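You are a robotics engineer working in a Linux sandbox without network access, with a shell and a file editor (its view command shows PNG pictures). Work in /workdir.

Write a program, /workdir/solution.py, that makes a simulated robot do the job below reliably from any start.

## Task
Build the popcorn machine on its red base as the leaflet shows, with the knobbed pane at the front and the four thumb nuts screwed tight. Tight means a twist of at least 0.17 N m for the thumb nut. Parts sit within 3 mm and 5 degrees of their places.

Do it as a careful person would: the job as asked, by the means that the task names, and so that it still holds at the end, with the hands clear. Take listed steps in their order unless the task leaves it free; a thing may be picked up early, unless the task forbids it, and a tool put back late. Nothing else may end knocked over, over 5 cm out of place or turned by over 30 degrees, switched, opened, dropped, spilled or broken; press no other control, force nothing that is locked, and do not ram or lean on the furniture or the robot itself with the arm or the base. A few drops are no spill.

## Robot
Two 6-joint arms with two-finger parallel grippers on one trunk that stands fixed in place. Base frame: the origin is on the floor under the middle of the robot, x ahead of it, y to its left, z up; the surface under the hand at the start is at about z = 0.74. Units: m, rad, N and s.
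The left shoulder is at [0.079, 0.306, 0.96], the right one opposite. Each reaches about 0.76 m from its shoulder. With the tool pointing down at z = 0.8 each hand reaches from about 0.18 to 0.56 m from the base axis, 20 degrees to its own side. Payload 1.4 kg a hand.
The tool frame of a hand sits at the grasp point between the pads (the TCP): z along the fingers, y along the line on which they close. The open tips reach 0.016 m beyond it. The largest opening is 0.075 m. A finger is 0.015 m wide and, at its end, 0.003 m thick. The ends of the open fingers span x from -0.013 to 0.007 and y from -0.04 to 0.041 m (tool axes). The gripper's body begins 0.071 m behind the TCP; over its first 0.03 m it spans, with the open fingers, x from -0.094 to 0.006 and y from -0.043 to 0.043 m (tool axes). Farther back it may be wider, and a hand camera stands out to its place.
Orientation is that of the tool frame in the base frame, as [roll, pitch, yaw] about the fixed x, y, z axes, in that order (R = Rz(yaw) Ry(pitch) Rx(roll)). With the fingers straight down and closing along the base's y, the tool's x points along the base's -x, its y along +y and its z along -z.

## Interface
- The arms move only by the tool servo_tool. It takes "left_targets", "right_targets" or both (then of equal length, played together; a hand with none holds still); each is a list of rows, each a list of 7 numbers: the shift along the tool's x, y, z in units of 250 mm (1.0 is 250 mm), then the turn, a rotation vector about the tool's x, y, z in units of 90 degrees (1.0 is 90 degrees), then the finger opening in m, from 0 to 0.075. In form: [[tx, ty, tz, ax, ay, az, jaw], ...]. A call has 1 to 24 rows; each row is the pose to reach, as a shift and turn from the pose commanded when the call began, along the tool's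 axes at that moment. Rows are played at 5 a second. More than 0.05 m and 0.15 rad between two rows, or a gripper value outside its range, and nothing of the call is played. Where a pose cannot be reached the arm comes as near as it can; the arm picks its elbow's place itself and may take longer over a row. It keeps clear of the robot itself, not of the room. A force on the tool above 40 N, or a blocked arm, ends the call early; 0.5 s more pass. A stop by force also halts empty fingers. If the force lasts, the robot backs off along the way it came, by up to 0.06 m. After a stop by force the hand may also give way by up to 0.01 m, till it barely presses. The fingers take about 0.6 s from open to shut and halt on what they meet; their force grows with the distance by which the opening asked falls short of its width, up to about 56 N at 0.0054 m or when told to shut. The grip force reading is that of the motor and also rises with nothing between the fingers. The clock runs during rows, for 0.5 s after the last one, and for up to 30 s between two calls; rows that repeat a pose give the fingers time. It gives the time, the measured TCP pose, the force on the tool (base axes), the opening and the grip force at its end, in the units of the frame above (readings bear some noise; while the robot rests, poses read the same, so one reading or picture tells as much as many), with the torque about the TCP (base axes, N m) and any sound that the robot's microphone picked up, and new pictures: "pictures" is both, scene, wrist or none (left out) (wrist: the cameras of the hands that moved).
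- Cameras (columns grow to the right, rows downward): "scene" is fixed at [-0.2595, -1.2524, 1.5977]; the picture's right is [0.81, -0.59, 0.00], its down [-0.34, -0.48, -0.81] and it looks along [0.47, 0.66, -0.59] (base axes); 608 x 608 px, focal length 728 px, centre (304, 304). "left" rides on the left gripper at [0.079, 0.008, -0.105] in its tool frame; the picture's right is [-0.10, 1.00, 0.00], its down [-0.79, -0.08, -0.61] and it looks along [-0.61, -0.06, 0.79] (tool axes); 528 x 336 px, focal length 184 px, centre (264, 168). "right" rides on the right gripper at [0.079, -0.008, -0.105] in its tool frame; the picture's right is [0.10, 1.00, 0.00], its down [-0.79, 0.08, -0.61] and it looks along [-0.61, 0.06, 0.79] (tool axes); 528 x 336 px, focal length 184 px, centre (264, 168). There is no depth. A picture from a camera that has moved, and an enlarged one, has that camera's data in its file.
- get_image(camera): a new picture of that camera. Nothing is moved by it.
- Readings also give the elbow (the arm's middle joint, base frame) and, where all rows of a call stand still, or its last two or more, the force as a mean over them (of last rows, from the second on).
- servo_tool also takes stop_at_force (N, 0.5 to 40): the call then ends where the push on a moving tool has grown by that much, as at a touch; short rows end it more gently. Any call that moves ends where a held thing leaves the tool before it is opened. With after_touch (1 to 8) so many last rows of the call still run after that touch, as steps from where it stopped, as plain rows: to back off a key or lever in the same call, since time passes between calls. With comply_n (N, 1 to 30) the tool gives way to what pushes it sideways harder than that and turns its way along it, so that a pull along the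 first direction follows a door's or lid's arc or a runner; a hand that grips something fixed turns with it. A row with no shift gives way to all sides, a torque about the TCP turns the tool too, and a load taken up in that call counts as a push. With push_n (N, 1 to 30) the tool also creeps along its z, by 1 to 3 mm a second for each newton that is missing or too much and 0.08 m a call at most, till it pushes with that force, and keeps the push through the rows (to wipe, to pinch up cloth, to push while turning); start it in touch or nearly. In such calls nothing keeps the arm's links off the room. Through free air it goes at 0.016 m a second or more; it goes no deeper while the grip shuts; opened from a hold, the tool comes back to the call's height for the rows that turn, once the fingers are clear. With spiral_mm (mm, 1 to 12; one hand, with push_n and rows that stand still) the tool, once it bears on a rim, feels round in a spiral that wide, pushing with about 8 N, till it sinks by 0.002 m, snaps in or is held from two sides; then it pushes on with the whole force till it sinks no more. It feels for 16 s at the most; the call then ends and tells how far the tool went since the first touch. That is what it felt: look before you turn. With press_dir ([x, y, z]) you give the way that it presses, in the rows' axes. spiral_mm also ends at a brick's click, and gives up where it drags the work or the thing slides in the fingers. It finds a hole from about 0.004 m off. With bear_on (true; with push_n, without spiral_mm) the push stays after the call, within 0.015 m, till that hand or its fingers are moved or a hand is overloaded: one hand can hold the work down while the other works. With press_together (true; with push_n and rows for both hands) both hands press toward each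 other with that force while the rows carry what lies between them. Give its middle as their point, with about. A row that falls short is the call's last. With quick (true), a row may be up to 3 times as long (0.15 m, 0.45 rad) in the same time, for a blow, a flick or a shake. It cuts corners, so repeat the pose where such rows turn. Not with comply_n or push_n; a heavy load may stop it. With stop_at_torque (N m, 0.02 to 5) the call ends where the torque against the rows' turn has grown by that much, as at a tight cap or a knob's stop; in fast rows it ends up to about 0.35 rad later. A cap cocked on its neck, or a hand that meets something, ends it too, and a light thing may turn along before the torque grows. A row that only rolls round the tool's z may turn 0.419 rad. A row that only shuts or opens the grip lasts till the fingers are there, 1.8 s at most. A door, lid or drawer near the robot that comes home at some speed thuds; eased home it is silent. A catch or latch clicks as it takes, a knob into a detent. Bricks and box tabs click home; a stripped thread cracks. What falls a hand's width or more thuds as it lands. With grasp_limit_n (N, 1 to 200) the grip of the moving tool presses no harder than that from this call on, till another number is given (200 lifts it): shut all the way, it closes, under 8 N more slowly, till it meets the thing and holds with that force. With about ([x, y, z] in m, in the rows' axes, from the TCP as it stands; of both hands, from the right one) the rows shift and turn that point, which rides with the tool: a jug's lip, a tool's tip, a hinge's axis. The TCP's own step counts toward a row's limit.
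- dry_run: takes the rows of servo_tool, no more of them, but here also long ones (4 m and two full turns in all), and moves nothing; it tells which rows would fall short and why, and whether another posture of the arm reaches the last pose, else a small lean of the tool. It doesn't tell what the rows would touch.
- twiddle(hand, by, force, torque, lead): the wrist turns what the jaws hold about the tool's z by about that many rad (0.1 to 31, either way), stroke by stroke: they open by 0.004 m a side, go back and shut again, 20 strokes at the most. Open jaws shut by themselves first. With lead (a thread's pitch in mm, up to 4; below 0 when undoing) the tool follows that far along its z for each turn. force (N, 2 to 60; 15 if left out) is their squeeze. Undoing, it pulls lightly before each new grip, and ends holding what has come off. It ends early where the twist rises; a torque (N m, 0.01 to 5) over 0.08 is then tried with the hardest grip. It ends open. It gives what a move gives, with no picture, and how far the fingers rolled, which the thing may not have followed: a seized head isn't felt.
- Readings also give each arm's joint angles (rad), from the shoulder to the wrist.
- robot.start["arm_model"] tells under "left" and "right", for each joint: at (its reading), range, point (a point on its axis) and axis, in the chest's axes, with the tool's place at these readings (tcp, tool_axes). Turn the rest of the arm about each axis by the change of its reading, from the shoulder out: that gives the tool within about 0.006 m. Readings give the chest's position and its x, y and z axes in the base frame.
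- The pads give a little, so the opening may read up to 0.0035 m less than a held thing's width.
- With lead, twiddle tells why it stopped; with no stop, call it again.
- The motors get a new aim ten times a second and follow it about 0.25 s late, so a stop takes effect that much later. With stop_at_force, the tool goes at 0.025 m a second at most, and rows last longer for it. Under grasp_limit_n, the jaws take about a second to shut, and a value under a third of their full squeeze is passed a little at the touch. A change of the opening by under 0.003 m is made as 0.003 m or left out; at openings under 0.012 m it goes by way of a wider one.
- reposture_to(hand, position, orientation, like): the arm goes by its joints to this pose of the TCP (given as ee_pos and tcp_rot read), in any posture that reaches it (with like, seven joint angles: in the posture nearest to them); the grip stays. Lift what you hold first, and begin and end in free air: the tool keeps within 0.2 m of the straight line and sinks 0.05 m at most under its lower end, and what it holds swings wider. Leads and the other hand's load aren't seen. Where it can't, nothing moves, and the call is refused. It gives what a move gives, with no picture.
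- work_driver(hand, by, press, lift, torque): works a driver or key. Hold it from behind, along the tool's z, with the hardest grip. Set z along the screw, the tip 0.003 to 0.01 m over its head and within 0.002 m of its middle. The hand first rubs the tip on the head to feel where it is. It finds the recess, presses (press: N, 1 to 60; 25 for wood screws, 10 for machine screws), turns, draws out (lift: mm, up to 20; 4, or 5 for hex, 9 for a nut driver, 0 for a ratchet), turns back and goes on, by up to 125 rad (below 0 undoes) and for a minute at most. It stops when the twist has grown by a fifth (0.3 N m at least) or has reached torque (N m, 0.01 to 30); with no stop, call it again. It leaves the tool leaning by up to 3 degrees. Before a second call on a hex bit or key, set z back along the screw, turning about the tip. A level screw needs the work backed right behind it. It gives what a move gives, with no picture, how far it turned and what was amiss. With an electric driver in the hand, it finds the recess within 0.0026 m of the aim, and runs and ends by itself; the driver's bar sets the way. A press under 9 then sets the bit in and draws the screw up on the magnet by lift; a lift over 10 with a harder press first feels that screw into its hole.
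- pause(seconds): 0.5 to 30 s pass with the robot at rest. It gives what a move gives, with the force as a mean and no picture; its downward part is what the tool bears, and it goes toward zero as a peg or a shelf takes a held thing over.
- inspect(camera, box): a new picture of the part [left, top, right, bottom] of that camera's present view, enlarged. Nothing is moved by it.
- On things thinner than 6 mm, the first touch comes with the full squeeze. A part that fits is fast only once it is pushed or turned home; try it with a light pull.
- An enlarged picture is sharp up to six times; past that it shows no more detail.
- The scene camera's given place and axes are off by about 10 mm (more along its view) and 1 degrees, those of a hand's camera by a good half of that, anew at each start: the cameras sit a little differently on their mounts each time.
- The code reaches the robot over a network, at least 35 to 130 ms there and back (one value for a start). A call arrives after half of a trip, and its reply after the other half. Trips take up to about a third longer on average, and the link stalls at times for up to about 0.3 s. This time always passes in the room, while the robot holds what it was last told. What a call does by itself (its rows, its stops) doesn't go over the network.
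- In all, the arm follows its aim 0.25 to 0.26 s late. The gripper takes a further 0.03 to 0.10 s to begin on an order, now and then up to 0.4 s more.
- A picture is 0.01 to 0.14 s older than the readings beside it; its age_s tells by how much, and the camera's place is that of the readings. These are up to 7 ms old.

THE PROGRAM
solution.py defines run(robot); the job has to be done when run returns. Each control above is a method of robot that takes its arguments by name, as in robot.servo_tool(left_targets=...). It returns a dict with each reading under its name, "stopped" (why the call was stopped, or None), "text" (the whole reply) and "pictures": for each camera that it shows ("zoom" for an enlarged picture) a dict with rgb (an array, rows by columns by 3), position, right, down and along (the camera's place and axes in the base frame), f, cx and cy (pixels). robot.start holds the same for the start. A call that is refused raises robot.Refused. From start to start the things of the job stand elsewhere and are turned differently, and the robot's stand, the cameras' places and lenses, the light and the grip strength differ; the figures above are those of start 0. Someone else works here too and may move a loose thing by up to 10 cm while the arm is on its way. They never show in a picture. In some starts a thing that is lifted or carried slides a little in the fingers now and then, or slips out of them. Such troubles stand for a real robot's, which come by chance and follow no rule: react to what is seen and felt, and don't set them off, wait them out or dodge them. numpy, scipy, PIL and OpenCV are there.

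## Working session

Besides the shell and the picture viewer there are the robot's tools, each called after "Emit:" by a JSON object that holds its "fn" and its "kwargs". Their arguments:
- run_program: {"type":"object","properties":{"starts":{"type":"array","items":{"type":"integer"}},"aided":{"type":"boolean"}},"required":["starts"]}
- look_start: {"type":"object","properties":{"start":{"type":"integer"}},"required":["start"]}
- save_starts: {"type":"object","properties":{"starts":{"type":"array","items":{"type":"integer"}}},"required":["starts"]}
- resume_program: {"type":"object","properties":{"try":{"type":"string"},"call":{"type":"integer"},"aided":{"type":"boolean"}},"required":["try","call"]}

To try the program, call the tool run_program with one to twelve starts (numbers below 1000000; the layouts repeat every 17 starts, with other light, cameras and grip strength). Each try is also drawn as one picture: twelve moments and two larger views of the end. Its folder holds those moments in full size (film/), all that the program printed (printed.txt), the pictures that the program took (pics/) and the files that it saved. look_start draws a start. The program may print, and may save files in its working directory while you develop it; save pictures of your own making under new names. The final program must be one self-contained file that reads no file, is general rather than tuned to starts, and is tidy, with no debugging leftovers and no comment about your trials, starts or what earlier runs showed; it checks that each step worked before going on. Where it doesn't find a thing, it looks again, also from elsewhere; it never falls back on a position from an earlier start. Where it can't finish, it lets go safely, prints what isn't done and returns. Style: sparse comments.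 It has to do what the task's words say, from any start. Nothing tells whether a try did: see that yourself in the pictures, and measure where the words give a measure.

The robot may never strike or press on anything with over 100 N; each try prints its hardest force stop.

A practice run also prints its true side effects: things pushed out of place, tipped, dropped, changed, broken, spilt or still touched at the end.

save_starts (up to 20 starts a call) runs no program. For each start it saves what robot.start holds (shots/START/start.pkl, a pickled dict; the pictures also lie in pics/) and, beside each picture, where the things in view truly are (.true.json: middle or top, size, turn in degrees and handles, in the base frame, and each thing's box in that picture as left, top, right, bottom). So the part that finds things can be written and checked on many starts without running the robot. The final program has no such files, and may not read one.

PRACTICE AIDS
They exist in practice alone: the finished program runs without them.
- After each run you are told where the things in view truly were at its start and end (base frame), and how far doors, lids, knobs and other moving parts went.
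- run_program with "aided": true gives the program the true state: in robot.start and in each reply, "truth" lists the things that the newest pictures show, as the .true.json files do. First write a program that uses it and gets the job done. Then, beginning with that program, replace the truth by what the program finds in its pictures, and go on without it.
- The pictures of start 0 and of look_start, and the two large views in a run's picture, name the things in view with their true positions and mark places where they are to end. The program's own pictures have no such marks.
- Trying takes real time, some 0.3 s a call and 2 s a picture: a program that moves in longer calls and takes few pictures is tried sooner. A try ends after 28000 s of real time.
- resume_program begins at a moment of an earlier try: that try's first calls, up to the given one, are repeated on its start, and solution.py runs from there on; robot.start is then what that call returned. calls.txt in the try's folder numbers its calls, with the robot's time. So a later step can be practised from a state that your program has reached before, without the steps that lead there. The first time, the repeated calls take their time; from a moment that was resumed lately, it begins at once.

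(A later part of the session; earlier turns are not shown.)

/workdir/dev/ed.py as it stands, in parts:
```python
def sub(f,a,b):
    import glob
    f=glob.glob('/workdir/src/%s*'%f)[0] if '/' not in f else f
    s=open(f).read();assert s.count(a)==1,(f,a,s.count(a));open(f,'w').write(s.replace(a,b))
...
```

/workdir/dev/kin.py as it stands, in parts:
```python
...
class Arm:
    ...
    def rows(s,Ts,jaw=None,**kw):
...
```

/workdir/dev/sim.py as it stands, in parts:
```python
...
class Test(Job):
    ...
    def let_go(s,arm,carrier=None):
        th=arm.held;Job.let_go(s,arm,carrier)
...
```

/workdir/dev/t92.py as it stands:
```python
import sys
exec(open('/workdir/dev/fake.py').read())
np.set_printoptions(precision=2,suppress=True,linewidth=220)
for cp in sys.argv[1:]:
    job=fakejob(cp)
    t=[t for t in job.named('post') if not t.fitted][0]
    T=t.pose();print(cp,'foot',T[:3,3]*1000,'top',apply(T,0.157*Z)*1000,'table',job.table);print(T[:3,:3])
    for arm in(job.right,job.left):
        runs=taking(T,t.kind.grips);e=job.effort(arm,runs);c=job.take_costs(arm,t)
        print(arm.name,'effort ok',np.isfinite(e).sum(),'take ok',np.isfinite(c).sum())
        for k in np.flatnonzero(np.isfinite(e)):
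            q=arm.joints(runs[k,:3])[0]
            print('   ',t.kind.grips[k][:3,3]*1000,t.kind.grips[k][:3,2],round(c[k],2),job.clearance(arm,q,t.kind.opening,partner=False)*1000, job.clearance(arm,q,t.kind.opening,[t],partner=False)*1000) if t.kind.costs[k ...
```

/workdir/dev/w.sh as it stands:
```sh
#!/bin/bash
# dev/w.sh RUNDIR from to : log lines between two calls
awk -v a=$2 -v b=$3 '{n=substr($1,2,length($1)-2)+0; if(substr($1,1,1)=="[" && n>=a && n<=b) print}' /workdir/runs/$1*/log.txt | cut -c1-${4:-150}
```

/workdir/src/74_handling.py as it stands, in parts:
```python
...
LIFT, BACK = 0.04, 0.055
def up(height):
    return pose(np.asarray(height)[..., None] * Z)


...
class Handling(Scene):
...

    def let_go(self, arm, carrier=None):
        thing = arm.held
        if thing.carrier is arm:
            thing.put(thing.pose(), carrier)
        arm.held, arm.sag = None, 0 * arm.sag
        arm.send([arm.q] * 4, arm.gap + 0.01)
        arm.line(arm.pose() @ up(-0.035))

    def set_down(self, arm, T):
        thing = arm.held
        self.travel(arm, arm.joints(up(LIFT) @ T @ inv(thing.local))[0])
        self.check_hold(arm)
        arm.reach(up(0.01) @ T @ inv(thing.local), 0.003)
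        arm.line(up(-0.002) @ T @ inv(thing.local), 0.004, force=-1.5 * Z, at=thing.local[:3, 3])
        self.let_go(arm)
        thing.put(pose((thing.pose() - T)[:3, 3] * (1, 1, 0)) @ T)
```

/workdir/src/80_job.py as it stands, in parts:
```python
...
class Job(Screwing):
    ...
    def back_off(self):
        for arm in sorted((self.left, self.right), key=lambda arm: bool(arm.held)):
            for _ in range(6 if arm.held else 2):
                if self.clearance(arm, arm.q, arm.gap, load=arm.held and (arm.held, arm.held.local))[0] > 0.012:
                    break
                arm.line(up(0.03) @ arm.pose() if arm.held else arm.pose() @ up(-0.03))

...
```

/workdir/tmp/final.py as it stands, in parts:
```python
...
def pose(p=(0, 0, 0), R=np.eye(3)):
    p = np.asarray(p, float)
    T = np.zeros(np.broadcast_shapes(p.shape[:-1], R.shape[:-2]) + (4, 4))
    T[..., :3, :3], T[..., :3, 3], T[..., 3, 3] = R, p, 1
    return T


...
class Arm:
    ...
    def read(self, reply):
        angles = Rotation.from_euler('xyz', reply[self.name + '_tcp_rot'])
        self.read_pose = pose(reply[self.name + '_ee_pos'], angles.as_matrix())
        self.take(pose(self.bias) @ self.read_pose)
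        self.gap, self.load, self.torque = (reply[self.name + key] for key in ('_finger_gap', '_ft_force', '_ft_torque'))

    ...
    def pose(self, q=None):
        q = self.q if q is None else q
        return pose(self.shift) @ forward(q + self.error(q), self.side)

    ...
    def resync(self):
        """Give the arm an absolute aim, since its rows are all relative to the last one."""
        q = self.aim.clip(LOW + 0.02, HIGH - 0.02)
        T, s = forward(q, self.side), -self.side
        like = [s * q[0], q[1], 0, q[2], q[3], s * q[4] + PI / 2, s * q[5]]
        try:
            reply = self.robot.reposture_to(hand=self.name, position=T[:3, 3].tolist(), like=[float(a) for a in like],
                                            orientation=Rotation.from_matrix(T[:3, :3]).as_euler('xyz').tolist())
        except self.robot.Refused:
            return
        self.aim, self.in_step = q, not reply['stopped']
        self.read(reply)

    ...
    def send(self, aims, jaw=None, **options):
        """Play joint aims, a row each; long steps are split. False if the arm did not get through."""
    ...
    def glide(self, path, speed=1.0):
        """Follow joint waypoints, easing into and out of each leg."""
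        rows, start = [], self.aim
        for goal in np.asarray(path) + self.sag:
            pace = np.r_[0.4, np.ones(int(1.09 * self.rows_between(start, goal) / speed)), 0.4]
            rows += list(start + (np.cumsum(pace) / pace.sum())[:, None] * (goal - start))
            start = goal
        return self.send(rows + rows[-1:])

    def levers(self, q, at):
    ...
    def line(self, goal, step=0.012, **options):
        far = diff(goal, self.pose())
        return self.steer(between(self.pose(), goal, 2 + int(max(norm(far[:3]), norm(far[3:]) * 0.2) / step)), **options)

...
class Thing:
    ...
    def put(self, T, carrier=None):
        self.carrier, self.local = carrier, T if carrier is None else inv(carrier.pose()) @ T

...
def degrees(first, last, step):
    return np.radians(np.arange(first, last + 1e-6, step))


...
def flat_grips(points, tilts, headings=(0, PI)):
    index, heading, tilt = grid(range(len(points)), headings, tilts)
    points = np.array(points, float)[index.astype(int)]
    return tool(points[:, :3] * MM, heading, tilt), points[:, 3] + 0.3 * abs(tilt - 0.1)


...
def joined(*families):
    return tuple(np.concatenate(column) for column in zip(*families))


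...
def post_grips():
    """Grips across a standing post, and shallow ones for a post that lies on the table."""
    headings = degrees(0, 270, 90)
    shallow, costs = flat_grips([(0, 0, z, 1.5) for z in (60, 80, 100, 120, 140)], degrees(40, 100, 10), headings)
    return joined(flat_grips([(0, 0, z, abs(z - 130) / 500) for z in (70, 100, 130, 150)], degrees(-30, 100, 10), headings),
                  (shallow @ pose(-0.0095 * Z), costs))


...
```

```bash
cd /workdir && cat dev/ed.py; cat src/78_assembly.py
```

```text
def sub(f,a,b):
    import glob
    f=glob.glob('/workdir/src/%s*'%f)[0] if '/' not in f else f
    s=open(f).read();assert s.count(a)==1,(f,a,s.count(a));open(f,'w').write(s.replace(a,b))
def cut(f,a,b,new):
    """replace from the start of a up to the start of b"""
    import glob
    f=glob.glob('/workdir/src/%s*'%f)[0] if '/' not in f else f
    s=open(f).read();assert s.count(a)==1,(f,a,s.count(a));i=s.index(a);j=s.index(b,i+1) if b else len(s);open(f,'w').write(s[:i]+new+s[j:])


# ---------------------------------------------------------------- fitting the parts

SLACK = spread_of(0.15, 1.5)
PLACED = spread_of(3, 30)
WOBBLE = {'post': spread_of(0.3, 11), 'roof': spread_of((1.2, 1.2, 0.4), (3, 3, 10)), 'stud': spread_of((2, 2, 1), 3)}


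def circling(count, turns):
    angles = np.arange(count) * 2 * PI * turns / count
    return np.c_[np.cos(angles), np.sin(angles), 0 * angles] * np.minimum(1, np.arange(count)[::-1, None] / 3)


class Fitting(Moving):
    """Fits the part in the right hand; poses and forces are in the base's frame, points in the part's."""

    def where(self):
        return inv(self.base.pose()) @ self.right.held.pose()

    def tool_for(self, T):
        return self.base.pose() @ T @ inv(self.right.held.local)

    def bear(self, poses, force=0 * Z, at=0 * Z):
        if not self.right.steer(self.tool_for(poses), force @ self.base.pose()[:3, :3].T, apply(self.right.held.local, at)):
            raise Trouble('the right arm was stopped')

    def lean(self, point):
        """How far the mates stand from their goals near this point."""
        shifts, weights = [0 * Z], [1]
        for mate in [mate for mate in self.mates if mate.name == self.mates[-1].name]:
            near = apply(inv(mate.goal), point).clip(mate.shape.hull.min(0), mate.shape.hull.max(0))
            shifts.append(apply(mate.local, near) - apply(mate.goal, near))
            weights.append((norm(apply(mate.goal, near) - point) + 0.01) ** -4)
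        return np.average(shifts, 0, weights) * (1, 1, 0)

    def sight(self, thing, at=0 * Z):
        """Measure the base, a part and its mates with both cameras; the left camera's own error is worked out with them."""
        bodies, focus = [self.base, thing, *self.mates], apply(thing.pose(), at)
        level = upright((*self.base.pose()[:2, 3], self.table + BASE_TOP), yaw_of(self.base.pose()))
        priors, spreads = zip((level, STEADY), in_hand(thing) if self.right.held is thing else (thing.pose(), PLACED),
                              *((level @ mate.local, WOBBLE[mate.name]) for mate in self.mates))
        total = np.linalg.inv(block_diag(*spreads, 2 * STEADY))
        pulls, maps, shown = np.zeros(len(total)), np.eye(len(total)).reshape(len(bodies) + 1, 6, -1), set()
        for k in range(2, len(bodies)):
            maps[k, :, :6] = lever(priors[k][:3, 3] - level[:3, 3])
        watched = bodies[any(mate.name == 'roof' for mate in self.mates):]
        for arm in (self.right, self.left):
            pictures = [arm.close_up(np.concatenate([body.points(0.008) for body in watched])), arm.close_up(around(focus, 0.025))]
            for k in (0, *range(2, len(bodies)), 1):
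                body, prior = bodies[k], priors[k]
                if body not in watched or self.blind(arm, body):
                    continue
                depends = maps[k] + lever(prior[:3, 3] - focus) @ maps[-1] * (arm is self.left)
                gain = np.linalg.solve(total, depends.T).T
                found = self.match(self.views(body.shape, pictures, body), nudge(prior, gain @ pulls),
                                   spreads[k] / (6 if body in shown else 2) + gain @ depends.T,
                                   slips(thing) if body is self.right.held and body not in shown else ())
                if found:
                    T, _, information, pull = found
                    damped = depends.T @ np.linalg.inv(2 * np.eye(6) + information @ SLACK)
                    total += damped @ information @ depends
                    pulls += damped @ (pull + information @ diff(T, prior))
                    shown.add(body)
        if shown <= {thing} or thing not in shown:
            raise Lost(self.base if shown <= {thing} else thing)
        steps = maps @ np.linalg.solve(total, pulls)
        log('   sight', *(diff(nudge(prior, step), body.pose()) * 1000 for body, prior, step in zip(bodies[:2], priors, steps)), steps[-1] * 1000)
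        for body, prior, step in zip(bodies, priors, steps):
            body.put(nudge(prior, step), body.carrier)
        log('   leans', [self.lean(apply(mate.goal, mate.shape.hull[:, 2].max() * Z))[:2] * 1000 for mate in self.mates])

    def hover(self, wanted, at=0 * Z, tolerance=0.002):
        """Bring the held part to a pose, by sight; gives that pose as shifted with the mates."""
        thing = self.right.held
        target = pose(self.lean(apply(wanted, at))) @ wanted
        for _ in range(4):
            self.right.reach(self.tool_for(target), 0.004, 0.008)
            self.sight(thing, at)
            if not thing.shape.period:
                respin = spun(yaw_of(inv(self.where()) @ wanted))
                thing.local, thing.grip = thing.local @ respin, inv(respin) @ thing.grip
            target = pose(self.lean(apply(wanted, at))) @ wanted
            miss = diff(self.where() @ pose(at), target @ pose(at))
            log('hover', miss * 1000)
            miss = norm(miss * (1, 1, 0.5, 0.05, 0.05, 0.05))
            if miss < tolerance:
                break
        if miss > 2 * tolerance:
            raise Trouble('the %s could not be held over its place' % thing.name)
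        return target

    def approach(self, rim, depth):
        """Hold the part over its seat, with the left camera watching its foot."""
        arm, thing = self.right, self.right.held
        self.rest(self.left)
        height = next((h for h in (0.055, 0.04) if thing.kind.passable and np.isfinite(self.awkwardness(up(h) @ rim))), 0.025)
        self.travel(arm, arm.joints(self.tool_for(up(height) @ rim))[0])
        watched = apply(self.base.pose() @ up(0.003) @ rim, thing.foot())
        tools = self.tool_for(up(np.array([0, -depth / 2, -depth])) @ rim)
        self.view(self.left, thing, watched, 0.2, unit(watched.mean(0) - (arm.pose() @ arm.mount)[:3, 3]),
                  arm.joints(np.r_[tools, tools[2:] @ up(-0.035)])[0])
        if thing.kind.passable:
            self.sight(thing)
        self.check_hold(arm)
        self.hover(up(0.015) @ rim, tolerance=0.005)

    def awkwardness(self, T):
        tools = self.tool_for(T)[None, None]
        return (self.effort(self.right, tools) + self.crowding(self.right, tools, self.right.gap, [self.right.held]))[0]

    def tuck(self, rim, attempt):
        """Start a square foot in its socket: lean it, dip the low corner in, slide that home and straighten up."""
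        side = self.right.held.grip[:3, 1]
        corners = [0.01 * (i * np.cross(side, Z) + j * side) for i, j in CORNERS]
        leanings = [rim @ about(corner, np.cross(Z, unit(corner)) * 0.14) for corner in corners]
        (usable,) = cheapest(np.array([self.awkwardness(T) for T in leanings]) + 0.3 * (CORNERS[:, 0] < 0), 3)
        if not len(usable):
            raise Trouble('there is no room to lean the post')
        corner, leaning = corners[usable[attempt % len(usable)]], leanings[usable[attempt % len(usable)]]
        toward = rim[:3, :3] @ unit(corner)
        short = pose(-0.004 * toward) @ leaning
        self.hover(up(0.003) @ short, corner)
        self.bear(between(up(0.003) @ short, up(-0.002) @ short, 6), np.linspace(0, -1.5, 6)[:, None] * Z, corner)
        log('  landed', (apply(self.where(), corner) - apply(rim, corner)) * 1000, toward, self.right.force())
        self.bear(between(up(-0.002) @ short, up(-0.003) @ leaning, 8), np.linspace(0.2, 1.5, 8)[:, None] * toward - 1.5 * Z, corner)
        log('  slid', (apply(self.where(), corner) - apply(rim, corner)) * 1000)
        twist = spun(0.025 * circling(16, 4)[:, 0])
        self.bear(between(up(-0.003) @ leaning, up(-0.006) @ rim, 16) @ twist, np.linspace(1.2, 0.3, 16)[:, None] * toward - 2 * Z, corner)
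        log('  straight', diff(self.where(), rim) * 1000)
        return norm(diff(self.where(), rim)[:2]) < 0.004

    def catch(self, T, corner, way, bias=0 * Z):
        """Lower a corner into its groove; if it lands beside it, push it across till it drops in."""
        spot, along, stray = apply(T, corner), np.cross(way, Z), 0.0
        self.bear(between(self.where(), up(-0.004) @ T, 6), np.linspace(0, 1, 6)[:, None] * bias, corner)
        if (apply(self.where(), corner) - spot) @ way > 0.003:
            way = -way
        for push in np.arange(0, 3.1, 0.3):
            moved = apply(self.where(), corner) - spot
            log('  catch', round(push, 1), round(moved @ way * 1000, 1), moved * 1000, self.right.force())
            if moved[2] < -0.0035 or moved @ way > 0.008:
                return abs(moved @ way) < 0.008
            stray = np.clip(stray + 0.6 * moved @ along, -0.003, 0.003)
            aim = (moved @ way + 0.001) * way - stray * along + (min(moved[2], 0.001) - 0.003) * Z
            self.bear([pose(aim) @ T] * 2, bias + push * way - 1.2 * Z, corner)
        return False

    def lodge(self, T, corner, along, across):
        """Press a pane's end against its post and work it from side to side; True if it has gone home in the groove."""
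        sway = circling(18, 2)[:, 1:2] * across
        self.bear(pose(0.0035 * sway + 0.002 * along) @ between(self.where(), T, 18), 0.5 * along + 0.4 * sway, corner)
        moved = apply(self.where(), corner) - apply(T, corner)
        log('  lodged', round(moved @ along * 1000, 1), round(moved @ across * 1000, 1), round(moved[2] * 1000, 1))
        return moved @ along > -0.0005 and abs(moved @ across) < 0.006

    def slot(self, rim, half, dip, way):
        """Start a plate in its grooves: first the end under the hand, with the other lifted clear of its stud, then that."""
        plate = self.right.held
        rigid, side = plate.name == 'sign', np.sign(plate.grip[0, 3] - 0.02 * plate.grip[0, 2])
        end, tilt = min(itertools.product((1, -1), (0.12,) if rigid else (0.2, 0.16)),
                        key=lambda lean: self.awkwardness(rim @ about(lean[0] * half * X, lean[0] * lean[1] * Y)) - 0.4 * lean[0] * side - 9 * lean[1])
        first, along, across, inset = end * half * X, end * rim[:3, 0], way * rim[:3, 1], 0.002 if rigid else 0.0008
        start = pose(0.003 * Z - inset * (along + across) - 0.003 * rigid * along) @ rim @ about(first, tilt * end * Y)
        log('  slot', end, tilt, way)
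        if not self.catch(up(-0.003) @ self.hover(start, first), first, across):
            return False
        raised = about(first, 0.0015 / half * end * Y)
        dipped = rim @ about(-first, dip / (2 * half) * end * Y) @ about(first, inset / (2 * half) * way * end * Z) @ raised
        if not rigid and not self.lodge(dipped, first, along, across):
            return False
        over = self.hover(pose((0.0017 if rigid else 0.0007) * along) @ dipped, -first, 0.003 if rigid else 0.002)
        log('  second', (apply(self.where(), -first) - apply(over, -first)) * 1000, (apply(self.where(), first) - apply(rim, first)) * 1000, along, across)
        return self.catch(over @ inv(raised), -first, across, 0.8 * rigid * along)

    def above(self, T):
        """How far the highest corner of the held part still is above where it would be at T."""
        hull = self.right.held.shape.hull
        return (apply(self.where(), hull) - apply(T, hull))[:, 2].max()

    def settle(self, T, deep):
        """Land the held part at T and circle ever wider, bearing lightly, till all of it has dropped this deep."""
        self.bear(between(self.where(), up(-deep - 0.0015) @ T, 5))
        for radius in (3, 4, 5, 6, 7):
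            log('  settle', radius, round(-self.above(T) * 1000, 1), diff(self.where(), T) * 1000, self.right.force())
            if self.above(T) < -deep:
                break
            T = pose((self.where() - T)[:3, 3] * (0.3, 0.3, 0)) @ T
            rounds = radius * MM * circling(16, 1.75) + (min(self.above(T), 0) - 0.0003 * radius) * Z
            self.bear(pose(rounds) @ T @ spun(0.015 * circling(16, 4)[:, 0]), -2 * Z)
        return self.above(T) < -deep

    def sink(self, goal, sway):
        """Lower the held part to its goal by stages, circling where it sticks; True once it is there."""
        stalls = 0
        for _ in range(16):
            strength, low = min(0.3 + 0.35 * stalls, 1), max(self.above(goal) - (0.015 if stalls else 0.03), 0)
            heights = np.r_[np.linspace(self.where()[2, 3] - goal[2, 3], low, 6)[1:], [low] * 8 * bool(stalls or not low)]
            rounds = circling(len(heights), len(heights) / 6)
            self.bear(up(heights) @ goal @ spun(0.02 * strength * rounds[:, 0]), rounds * sway * strength - (2 + 2 * strength) * Z)
            log('  sunk', stalls, diff(self.where(), goal) * 1000)
            if stalls and self.where()[2, 3] - goal[2, 3] < (0.0038 if self.mates else 0.002):
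                foot = self.right.held.foot()
                return norm((apply(self.where(), foot) - apply(goal, foot))[:, :2], axis=1).max() < 0.008
            stalls = stalls + 1 if not low or self.above(goal) > low + 0.006 else 0
            if stalls == 4:
                break
        return False
```

```bash
cd /workdir && cat src/70_scene.py
```

```text
# ---------------------------------------------------------------- learning the scene

def viewpoints(arm, target, distance, heading, pitch, roll):
    """Tool poses from which the camera sees the target beside the fingers."""
    R = tool(np.zeros(3), heading, pitch, roll)[..., :3, :3]
    return pose(target - R @ (-np.sin(0.3), 0, np.cos(0.3)) * distance[:, None] - R @ arm.mount[:3, 3], R)


def bearing(arm, point):
    return np.arctan2(*(point - shoulder(arm.side))[1::-1])


class Scene(World):
    """Calibrates the arms and finds the parts."""

    def add(self, name, T):
        thing = Thing(name, KINDS[name].shape, T)
        thing.kind = KINDS[name]
        self.things.append(thing)
        return thing

    def named(self, name):
        return [thing for thing in self.things if thing.name == name]

    def rest(self, arm):
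        q = inverse(tool(shoulder(arm.side) + (0.12, 0.2 * arm.side, 0.1), 1.03 * arm.side, 0.5), arm.side)[0]
        if norm(q - arm.q) > 0.1:
            self.travel(arm, q)

    def sweep(self, arm, shift=0.0):
        """Pictures of the table from above, on this arm's side."""
        pictures, (width, height) = [], arm.view_size()
        if arm.jaw < OPEN and not arm.held:
            arm.grip(OPEN)
        for heading in np.array((-0.15, -0.9) if arm is self.left else (-0.7, -0.1, 0.55)) + shift:
            for r, z, pitch in ((0.26, 1.0, 0.05), (0.32, 1.1, 0.45)):
                p = shoulder(arm.side) * (1, 1, 0) + turn(2, heading) @ (r, 0, z)
                T = tool(p + np.arange(0, 0.12, 0.02)[:, None] * Z, heading, pitch + np.arange(6) * 0.12)
                q, room = inverse(T, arm.side)
                usable = np.flatnonzero((room > 0.03) & (self.clearance(arm, q, OPEN) > 0.025))
                if len(usable):
                    self.travel(arm, q[usable[0]])
                    pictures += [arm.photo([left * width, 0, (left + 0.5) * width, height / 2]) for left in (0.04, 0.46)]
        return pictures

    def finger_pictures(self, arm):
        width, height = arm.view_size()
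        pictures = []
        for jaw in (0, OPEN):
            arm.grip(jaw, 7)
            pictures.append(arm.photo([0.3 * width, 0.3 * height, 0.7 * width, 0.7 * height]))
        return pictures

    def circle_round(self, arm, T, count=10):
        """Pictures of the base from postures that differ as much as they can."""
        draw, target = self.random.uniform, T[:3, 3]
        q, room = arm.joints(viewpoints(arm, target, draw(0.24, 0.42, 3000), bearing(arm, target) + draw(-1.3, 1.3, 3000),
                                        draw(-0.2, 0.9, 3000), draw(-2, 2, 3000)))
        q = q[room > 0.15][:300]
        q = q[self.clearance(arm, q, OPEN) > 0.03]
        chosen, pictures = list(q[:1]), []
        while 0 < len(chosen) < count:
            chosen.append(q[norm((q[:, None] - chosen) * (3, 1, 1, 1, 1.3, 0.7), axis=2).min(1).argmax()])
        while chosen:
            try:
                self.travel(arm, chosen.pop(int(norm(arm.q - chosen, axis=1).argmin())))
                pictures.append(arm.close_up(target + grid((-0.12, 0.12), (-0.12, 0.12), (-0.02, 0.02)).T))
            except Trouble:
                continue
        self.rest(arm)
        return pictures

    def calibrate(self, T, mounts):
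        """Work out both arms' errors from views of the base; gives the base's pose and those views."""
        arms, shape = [self.left, self.right], KINDS['base'].shape
        pictures = [picture for arm in arms for picture in self.circle_round(arm, T)]
        for spread, reach in ((spread_of(20, 40), 100), (spread_of(4, 10), 30), (spread_of(3, 10), 15)):
            sightings = []
            for picture in pictures:
                picture.place()
                seen, score, information, _ = fit([(shape, picture, hand_screen(picture))], T, spread, reach)
                if score > 0.5:
                    sightings.append((picture, seen, information))
            if len(sightings) < 6:
                raise Trouble('the base was not seen often enough')
            T, misfits = solve_arms(arms, mounts, sightings, T, self.table)
        if min(sum(p.arm is arm and m < 6 for (p, _, _), m in zip(sightings, misfits)) for arm in arms) < 7:
            raise Trouble('the views of the base disagree')
        return T, pictures

    def facing(self, T, pictures):
        """The base's pose, turned so that the label is at its front."""
        redness = []
        for way in (1, -1):
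            points, scores = apply(T, grid((-70, -40, 30, 75), [-83.5 * way], (-10, -36)).T * MM), [0.5]
            for picture in pictures:
                picture.place()
                if unit(picture.T[:3, 3] - points.mean(0)) @ T[:3, 1] * way < -0.15:
                    seen = picture.shows(points, hand_screen(picture))
                    scores += list(colour_scores(picture, picture.project(points)[None])[0, seen, 0])
            redness.append(np.mean(scores))
        return T @ upright((0, 0, 0), PI * (redness[0] > redness[1]))

    def learn(self):
        arms, mounts = (self.left, self.right), {}
        self.things = [Thing('unseen', Shape().block(700, 1800, 0, 190), pose((0.6, 0, self.table)))]
        for arm in arms:
            self.rest(arm)
        for attempt in range(3):
            pictures = []
            for arm in arms:
                own = self.sweep(arm, 0.15 * attempt * (-1) ** attempt)
                arm.grey, pictures = table_grey(own, self.table), pictures + own
                mount, score = find_mount(self.finger_pictures(arm))
                if score > 0.6:
                    arm.mount = mounts[arm] = mount
                self.rest(arm)
            unseen, self.things = self.things, []
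            try:
                score, T = Survey(self, [p for p in pictures if p.arm is self.right]).find(KINDS['base'], ROUGH)
                self.things = unseen
                if not score:
                    raise Trouble('the base was not found')
                T, views = self.calibrate(T, mounts)
                self.table, self.things = T[2, 3] - BASE_TOP, []
                self.base = self.add('base', self.facing(T, pictures + views))
                self.take_stock(Survey(self, pictures))
                return
            except Trouble as trouble:
                print('Looking again:', trouble)
                self.things = unseen
        raise Trouble('not all parts were found')

    def take_stock(self, survey):
        for name, rack, level, slots in RACKS:
            whole = Shape(rack.period).add(rack)
            for kind, at in slots:
                whole.add(KINDS[kind].shape, pose(np.array(at) * MM))
            rough = survey.find(Kind(whole, level / MM, 0, (None, None)))[1]
            starts = rough @ pose(grid((-15, -7.5, 0, 7.5, 15), (-7.5, 0, 7.5), [0]).T * MM)
            score, T = max((survey.judge(whole, start) for start in starts), key=lambda r: r[0])
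            if score < 0.2:
                raise Trouble('the %s was not found' % name)
            self.things.append(Thing(name, rack, T))
            for kind, at in slots:
                self.add(kind, T @ pose(np.array(at) * MM))
        self.fence_leaflet(survey)
        for name in ('roof', 'pan', 'pot', 'lid', 'heater', 'cup', 'stirrer', 'nut', 'nut', 'nut', 'nut'):
            score, T = survey.find(KINDS[name])
            if score < 0.25:
                raise Trouble('the %s was not found' % name)
            self.add(name, T)
        parts = [thing for thing in self.things if thing.kind]
        self.table_edge = min(apply(part.pose(), part.shape.hull)[:, 0].min() for part in parts) - 0.01

    def fence_leaflet(self, survey):
        """The leaflet on its stand shows as a large, pale, printed patch at the back."""
        layers = survey.map(0.008)
        pale = (layers[..., 2 + COLOURS.index('cream')] > 0.7) & (survey.cells[..., 0] > 0.55)
        pale = cv2.morphologyEx(cv2.morphologyEx(np.uint8(pale), cv2.MORPH_OPEN, np.ones((3, 3))), cv2.MORPH_CLOSE, np.ones((9, 9)))
        count, labels, stats, _ = cv2.connectedComponentsWithStats(pale)
        patches = [labels == k for k in range(1, count) if stats[k, cv2.CC_STAT_AREA] * CELL ** 2 > 0.012 and stats[k, cv2.CC_STAT_WIDTH] * CELL > 0.25]
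        for patch in sorted(patches, key=lambda patch: -norm(layers[patch, :2], axis=1).sum()):
            points = survey.cells[patch]
            front, (right, left) = np.percentile(points[:, 0], 2), np.percentile(points[:, 1], (1, 99))
            fence = Thing('leaflet', Shape(), pose((front, (left + right) / 2, self.table)))
            for k in range(4):
                fence.shape.block(200, (left - right) / MM, 0, 70 + 60 * k, (100 + 25 * k, 0))
            log('leaflet', fence.pose()[:3, 3] * 1000, round(norm(layers[patch, :2], axis=1).sum()), min(fence.distance(thing.points()).min() for thing in self.things))
            if min(fence.distance(thing.points()).min() for thing in self.things) > 0:
                return self.things.append(fence)
```

```bash
cd /workdir && python - <<'E'
exec(open('dev/ed.py').read())
sub('40','''        """Give the arm an absolute aim, since its rows are all relative to the last one."""''','''        """Give the arm an absolute aim: its rows are relative to the last one, and stray over long moves and stops."""''')
sub('40','''        return self.send(rows + rows[-1:])
''','''        through, self.in_step = self.send(rows + rows[-1:]), False
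        return through
''')
sub('80','''key=lambda arm: bool(arm.held)):
''','''key=lambda arm: bool(arm.held)):
            arm.sag = arm.sag * bool(arm.held)
''')
sub('74','def let_go(self, arm, carrier=None):','def let_go(self, arm, carrier=None, slack=0.01, back=0.035):')
sub('74','''arm.gap + 0.01)
        arm.line(arm.pose() @ up(-0.035))''','''arm.gap + slack)
        arm.line(arm.pose() @ up(-back))''')
sub('74','''        self.let_go(arm)
        thing.put(pose(''','''        self.let_go(arm, slack=0.02, back=BACK)
        thing.put(pose(''')
sub('64','''    shallow, costs = flat_grips([(0, 0, z, 1.5) for z in (60, 80, 100, 120, 140)], degrees(40, 100, 10), headings)
''','''    shallow, costs = joined(flat_grips([(0, 0, z, 1.5) for z in (60, 80, 100, 120, 140)], degrees(40, 100, 10), headings),
                            flat_grips([(0, 0, z, 2.5) for z in (15, 35)], degrees(70, 130, 15), headings))
''')
E
cat build.sh; cat dev/load.py | head; python dev/t92.py runs/035_start55/cp_trouble_0800.pkl runs/035_start55/cp_trouble_0811.pkl > tmp/o.txt; grep -v "inf" tmp/o.txt; python dev/sim.py 035_start55/cp_trouble_0811.pkl 8 2>&1 | grep -v "^   " | head -30
```

```text
#!/bin/bash
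# ./build.sh [wrapper.py] : concatenates src (and the development harness and a wrapper) into solution.py
cd /workdir; cat src/*.py > solution.py
if [ -n "$1" ]; then cat dev/harness.py dev/$1 >> solution.py; fi
python -m py_compile solution.py && wc -l < solution.py
import glob,sys,pickle
sys.path.insert(0,'/workdir/dev')
for _f in sorted(glob.glob('/workdir/src/*.py')): exec(compile(open(_f).read(),_f,'exec'))
np.set_printoptions(precision=3,suppress=True,linewidth=200)
from util import mont
import inspect as _insp
def defaults(f): return {k:v.default for k,v in _insp.signature(f).parameters.items() if v.default is not _insp._empty and not isinstance(v.default,bool)}
def draw(views,T,z=1,gamma=1):
    shape,pic,screens=views
    im=cv2.resize(np.uint8((pic.rgb/255.)**gamma*255),None,fx=z,fy=z,interpolation=cv2.INTER_CUBIC)
runs/035_start55/cp_trouble_0800.pkl foot [ 345.87 -125.09  749.06] top [424.89   9.58 765.44] table 0.7383825935119575
[[-0.86 -0.    0.5 ]
 [ 0.5  -0.12  0.86]
 [ 0.06  0.99  0.1 ]]
right effort ok 39 take ok 8
    [ 0.    9.36 58.35] [-0.   -0.98  0.17] 2.7 [22.31  7.15  0.38] [22.31  7.15  0.38]
    [ 0.    9.46 15.83] [-0.   -1.   -0.09] 3.34 [20.89 14.3   4.4 ] [20.89 17.74  4.4 ]
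    [ 0.    9.36 13.35] [-0.   -0.98  0.17] 3.55 [38.13 13.76  3.15] [55.92 29.53  3.15]
    [ 0.    8.61 10.99] [-0.   -0.91  0.42] 3.67 [34.81 11.63  2.33] [36.81 25.86  2.33]
    [0.   7.28 8.89] [-0.   -0.77  0.64] 3.8 [20.69 10.16  2.02] [20.69 21.09  2.02]
    [ 0.    9.36 33.35] [-0.   -0.98  0.17] 3.37 [38.13 13.76  5.23] [41.84 29.07  5.23]
    [ 0.    8.61 30.99] [-0.   -0.91  0.42] 3.52 [33.02 11.63  4.42] [38.93 27.95  4.42]
    [ 0.    7.28 28.89] [-0.   -0.77  0.64] 3.65 [25.34  9.53  4.1 ] [28.1  23.17  4.1 ]
left effort ok 98 take ok 1
    [ 0.    9.46 15.83] [-0.   -1.   -0.09] 4.08 [20.81 14.24  4.38] [20.81 17.64  4.38]
runs/035_start55/cp_trouble_0811.pkl foot [ 347.95 -126.21  750.32] top [433.27   4.56 766.74] table 0.7383825935119575
[[-0.84 -0.01  0.54]
 [ 0.54 -0.12  0.83]
 [ 0.06  0.99  0.1 ]]
right effort ok 39 take ok 7
    [ 0.    9.46 15.83] [-0.   -1.   -0.09] 3.71 [20.3  14.3   5.66] [20.3  16.3   5.66]
    [ 0.    9.36 13.35] [-0.   -0.98  0.17] 3.38 [38.13 13.77  4.41] [57.18 30.79  4.41]
    [ 0.    8.61 10.99] [-0.   -0.91  0.42] 3.57 [34.81 11.63  3.6 ] [38.03 27.12  3.6 ]
    [0.   7.28 8.89] [-0.   -0.77  0.64] 3.9 [25.92 10.16  3.29] [25.92 22.35  3.29]
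    [ 0.    9.36 33.35] [-0.   -0.98  0.17] 3.8 [38.13 13.77  6.5 ] [45.1  28.41  6.5 ]
    [ 0.    8.61 30.99] [-0.   -0.91  0.42] 3.75 [33.03 11.64  5.69] [40.16 29.21  5.69]
    [ 0.    7.28 28.89] [-0.   -0.77  0.64] 3.71 [25.34  9.54  5.38] [32.45 24.44  5.38]
left effort ok 95 take ok 1
    [ 0.    9.46 15.83] [-0.   -1.   -0.09] 4.13 [20.21 14.24  5.64] [20.21 16.17  5.64]
Traceback (most recent call last):
  File "/workdir/dev/sim.py", line 69, in <module>
  File "/workdir/src/80_job.py", line 188, in step
  File "/workdir/src/80_job.py", line 157, in persist
  File "/workdir/dev/sim.py", line 57, in install
  File "/workdir/src/80_job.py", line 60, in install
  File "/workdir/src/76_moving.py", line 75, in fetch
  File "/workdir/src/76_moving.py", line 189, in relay
  File "/workdir/src/74_handling.py", line 202, in set_down
TypeError: Test.let_go() got an unexpected keyword argument 'slack'
```

```bash
cd /workdir && dev/w.sh 035_start39 900 1130 150 | grep -v "TRUTH\|  fit\|leans\|sight" | head -150
```

```text
[901] view left 0.33 0.94 0.0 0.0
[913] hover [-0.4 -0.  -2.   7.  -4.4 -2.1]
[913]   slot 1 0.2 1
[918] hover [-2.  -3.1 -1.3 -0.3  3.7  2. ]
[923] hover [-1.5 -0.9  0.4  1.2  0.1  7.7]
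[924]   catch 0.0 -4.2 [-3.9  4.2  1.3] [ 0.1 -0.2 -1.8]
[925]   catch 0.3 -4.1 [-1.   4.1  1.9] [-1.2 -0.9 -1.2]
[926]   catch 0.6 -3.1 [-1.4  3.1  1.8] [-0.9 -0.2 -2.2]
[927]   catch 0.9 -0.6 [-3.7  0.6  1.3] [-1.4 -0.4 -2.8]
[928]   catch 1.2 8.1 [-0.3 -8.1 -0.6] [-1.3 -0.1 -1.9]
[929]   slot 1 0.2 -1
[934] hover [ 0.3 -0.4  0.6  8.  -4.4 -2.1]
[935]   catch 0.0 -3.8 [-4.2  3.8  2.1] [ 0.7  0.3 -1. ]
[936]   catch 0.3 -3.9 [-1.6  3.9  1.9] [-2.4 -0.8 -0.3]
[937]   catch 0.6 -3.3 [-1.5  3.3  1.7] [-2.  -0.7 -0.8]
[938]   catch 0.9 -1.1 [-1.7  1.1  1.7] [-1.7 -0.3 -1.7]
[939]   catch 1.2 2.3 [-3.  -2.3  2.2] [-2.2  0.  -1.7]
[940]   catch 1.5 4.3 [-1.3 -4.3  2.3] [-1.9  0.3 -2. ]
[941]   catch 1.8 5.7 [-1.7 -5.7  2.3] [-0.8  1.5 -3.1]
[942]   catch 2.1 6.7 [-1.9 -6.7  2.4] [-3.6  1.2 -2.1]
[943]   catch 2.4 6.8 [-1.5 -6.8  2.3] [-2.6  1.8 -2.8]
[944]   catch 2.7 6.8 [-1.9 -6.8  2.5] [-1.7  3.2 -4.5]
[945]   catch 3.0 7.1 [-2.1 -7.1  2.6] [-2.2  3.5 -4.5]
[947]   slot 1 0.2 1
[952] hover [-0.6  0.6  1.4 -3.7 -3.  -0.2]
[953]   catch 0.0 2.2 [-3.9  2.2  1.6] [-1.  -0.5  0.5]
[954]   catch 0.3 3.2 [-2.1  3.2  1.5] [-2.  -1.  -0.2]
[955]   catch 0.6 4.7 [-1.6  4.7  1.3] [-1.5 -1.4 -1.3]
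[956]   catch 0.9 5.8 [-1.8  5.8  1.3] [-1.  -1.8 -1.1]
[957]   catch 1.2 8.9 [-1.7  8.9  1.4] [-0.8 -2.  -1.1]
[958]   slot 1 0.2 -1
[963] hover [-0.8  0.1 -0.4 -0.3  2.5 -0.2]
[964]   catch 0.0 -3.5 [-4.1  3.5  2. ] [ 1.2  0.1 -2.4]
[965]   catch 0.3 -3.2 [-0.   3.2  1.7] [-0.6 -0.6 -2. ]
[966]   catch 0.6 -0.0 [-0.7  0.   1.9] [ 0.6  0.6 -3.5]
[967]   catch 0.9 1.0 [-0.8 -1.   2.3] [ 1.5  0.9 -4.2]
[968]   catch 1.2 4.0 [-0.5 -4.   2.4] [ 0.8  1.1 -3.6]
[969]   catch 1.5 5.6 [-0.7 -5.6  2.4] [-0.2  1.4 -3.5]
[970]   catch 1.8 5.5 [-1.  -5.5  2.5] [ 0.2  2.6 -5.1]
[971]   catch 2.1 5.5 [-1.6 -5.5  2.7] [-0.5  2.8 -5. ]
[972]   catch 2.4 5.7 [-1.9 -5.7  2.7] [-0.7  3.  -5.2]
[973]   catch 2.7 6.0 [-2.  -6.   2.9] [-1.7  3.  -4.4]
[974]   catch 3.0 6.3 [-2.4 -6.3  2.8] [-1.7  3.6 -5.1]
[977] CHECKPOINT trouble_0977 time 1440
[977] TROUBLE the wide pane did not go in persist>install>seat:2218
[978] direct wide pane 0.8
[981] view left 0.31 0.95 0.0 0.0
[993] hover [-0.1  1.2 -3.3 -2.2  3.8 -3.8]
[993]   slot 1 0.2 1
[998] hover [ 3.   3.  -2.3  8.6 -4.9 -8.5]
[1003] hover [ 0.7  0.3 -1.3  1.  -1.3 -2.9]
[1004]   catch 0.0 -4.3 [-2.1  4.3  1.5] [ 2.6  1.3 -2.7]
[1005]   catch 0.3 -4.5 [-0.1  4.5  1.5] [ 0.5 -0.4 -1.6]
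[1006]   catch 0.6 -4.4 [0.3 4.4 2. ] [ 0.5  0.  -1.9]
[1007]   catch 0.9 -3.4 [-1.4  3.4  1.7] [ 1.9  1.4 -4.2]
[1008]   catch 1.2 -1.2 [-1.3  1.2  2.2] [ 0.1  0.7 -2.7]
[1009]   catch 1.5 0.1 [ 0.9 -0.1  2.2] [-0.1  0.9 -2.7]
[1010]   catch 1.8 7.7 [-0.2 -7.7  1.7] [ 0.7  1.6 -3.4]
[1011]   catch 2.1 8.6 [-0.3 -8.6  1.6] [ 0.4  2.5 -4.2]
[1012]   slot 1 0.2 -1
[1018] hover [-1.1 -2.   0.4 -4.2  4.  -4.1]
[1024] hover [-0.4  0.5  1.8  6.3  1.8  7.3]
[1025]   catch 0.0 -3.6 [-5.3  3.6  0.9] [-0.5 -0.2 -1.1]
[1026]   catch 0.3 -3.1 [-1.3  3.1  1. ] [-1.5 -0.6 -0.9]
[1027]   catch 0.6 -2.2 [-1.2  2.2  0.7] [-0.3  0.4 -3.2]
[1028]   catch 0.9 -0.9 [-2.1  0.9  1.1] [-1.   0.3 -2.7]
[1029]   catch 1.2 2.6 [ 0.2 -2.6  1.5] [-1.5  0.1 -1.9]
[1030]   catch 1.5 5.1 [-0.4 -5.1  1.6] [ 0.6  1.5 -3.8]
[1031]   catch 1.8 10.1 [ -0.2 -10.1  -0.7] [-0.5  1.3 -3.1]
[1032]   slot 1 0.2 1
[1037] hover [-0.  -0.5  2.8  7.1 -1.5 -0.4]
[1038]   catch 0.0 3.0 [-2.4  3.   1. ] [ 1.6  0.5 -1.6]
[1039]   catch 0.3 4.4 [-1.5  4.4  1.1] [-0.3 -0.7 -1.4]
[1040]   catch 0.6 6.0 [-0.5  6.   1. ] [-0.2 -0.7 -1.8]
[1041]   catch 0.9 10.8 [ 0.8 10.8  0.9] [ 0.2 -0.9 -1.8]
[1042]   slot 1 0.2 -1
[1047] hover [ 0.5  1.2 -0.2  0.7  4.3 -1.2]
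[1048]   catch 0.0 -6.0 [-4.3  6.   0.9] [ 1.3  0.9 -2.9]
[1049]   catch 0.3 -6.5 [-1.9  6.5  1.1] [-2.4 -0.9 -0.3]
[1050]   catch 0.6 -6.0 [-2.1  6.   1. ] [-3.1 -1.  -0.5]
[1051]   catch 0.9 -4.9 [-2.8  4.9  1.1] [-3.4 -0.8 -0.6]
[1052]   catch 1.2 -2.9 [-2.6  2.9  0.8] [-2.2 -0.1 -2.1]
[1053]   catch 1.5 0.9 [-2.4 -0.9  1.4] [-2.1  0.4 -2.2]
[1054]   catch 1.8 5.1 [-1.4 -5.1  1.6] [-0.8  1.4 -3.2]
[1055]   catch 2.1 10.3 [ -1.3 -10.3  -1. ] [-2.7  1.2 -1.9]
[1057] CHECKPOINT trouble_1057 time 1528
[1057] TROUBLE the wide pane did not go in persist>install>seat:2218
[1058] direct wide pane 0.79
[1061] view left 0.33 0.97 0.0 0.0
[1072] hover [-2.1 -0.7  0.9 -5.2  3.1  3. ]
[1072]   slot 1 0.2 1
[1077] hover [-0.8  0.3 -1.7  4.5 -2.4  0.4]
[1078]   catch 0.0 -3.6 [-5.5  3.6  1.3] [-0.2 -0.2 -0.8]
[1079]   catch 0.3 -3.4 [-1.5  3.4  1.2] [-2.4 -1.2 -0.8]
[1080]   catch 0.6 -2.7 [-1.   2.7  1. ] [-2.  -0.8 -1. ]
[1081]   catch 0.9 -2.1 [-2.4  2.1  1.1] [-1.7 -0.1 -2.8]
[1082]   catch 1.2 0.6 [-4.2 -0.6  1. ] [-1.8  0.3 -2.9]
[1083]   catch 1.5 3.7 [-2.6 -3.7  1.8] [-2.1  0.4 -2.7]
[1084]   catch 1.8 9.5 [-0.5 -9.5 -1.1] [-1.8  1.2 -2.9]
[1085]   slot 1 0.2 -1
[1090] hover [-1.  -2.1 -2.   2.9 -3.   2.1]
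[1097] hover [ 1.3 -0.6 -1.4 -4.  -6.8  4.1]
[1098]   catch 0.0 -0.4 [-0.   0.4  2. ] [ 1.9  0.7 -0.9]
[1099]   catch 0.3 -1.2 [-0.1  1.2  1.8] [ 3.4  1.4 -4.6]
[1100]   catch 0.6 0.4 [-1.6 -0.4  1.6] [ 2.   1.2 -3.9]
[1101]   catch 0.9 -0.3 [-1.1  0.3  2. ] [ 1.3  1.3 -4.1]
[1102]   catch 1.2 0.3 [-1.  -0.3  1.9] [ 0.5  1.3 -3.5]
[1103]   catch 1.5 1.6 [-1.8 -1.6  1.9] [-0.8  1.2 -3.3]
[1104]   catch 1.8 4.5 [ 1.9 -4.5  2.3] [-1.   1.3 -2.7]
[1105]   catch 2.1 6.1 [ 0.6 -6.1  2.3] [ 0.2  2.6 -4.1]
[1106]   catch 2.4 6.1 [ 0.4 -6.1  2.5] [ 1.5  3.7 -5.6]
[1107]   catch 2.7 6.2 [-1.2 -6.2  2.3] [ 0.3  3.8 -5.5]
[1108]   catch 3.0 6.5 [-1.3 -6.5  2.5] [-1.3  3.6 -4.9]
[1110]   slot 1 0.2 1
[1115] hover [-0.9 -1.1 -1.4  1.8 -7.1  2.4]
[1116]   catch 0.0 -4.8 [-3.8  4.8  1.4] [ 1.   0.3 -1.4]
[1117]   catch 0.3 -4.3 [-0.2  4.3  1.4] [-0.8 -0.8 -1.2]
[1118]   catch 0.6 -2.2 [-0.7  2.2  1.2] [-0.1 -0.1 -2.2]
[1119]   catch 0.9 -1.0 [-0.4  1.   1.3] [-1.2 -0.3 -1.3]
[1120]   catch 1.2 0.1 [-0.9 -0.1  1.4] [-1.2  0.7 -2.5]
[1121]   catch 1.5 0.1 [-0.7 -0.1  1.7] [-0.8  1.3 -3.3]
[1122]   catch 1.8 0.8 [-1.3 -0.8  1.9] [-0.7  2.  -3.7]
[1123]   catch 2.1 4.0 [-1.1 -4.   2.2] [-1.4  1.5 -2.7]
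[1124]   catch 2.4 4.5 [-1.2 -4.5  2. ] [-1.5  2.4 -3.3]
[1125]   catch 2.7 4.6 [-1.3 -4.6  2.2] [-2.6  2.5 -3.3]
[1126]   catch 3.0 5.2 [-1.4 -5.2  2.2] [-2.5  2.8 -3.6]
[1128]   slot 1 0.2 -1
```

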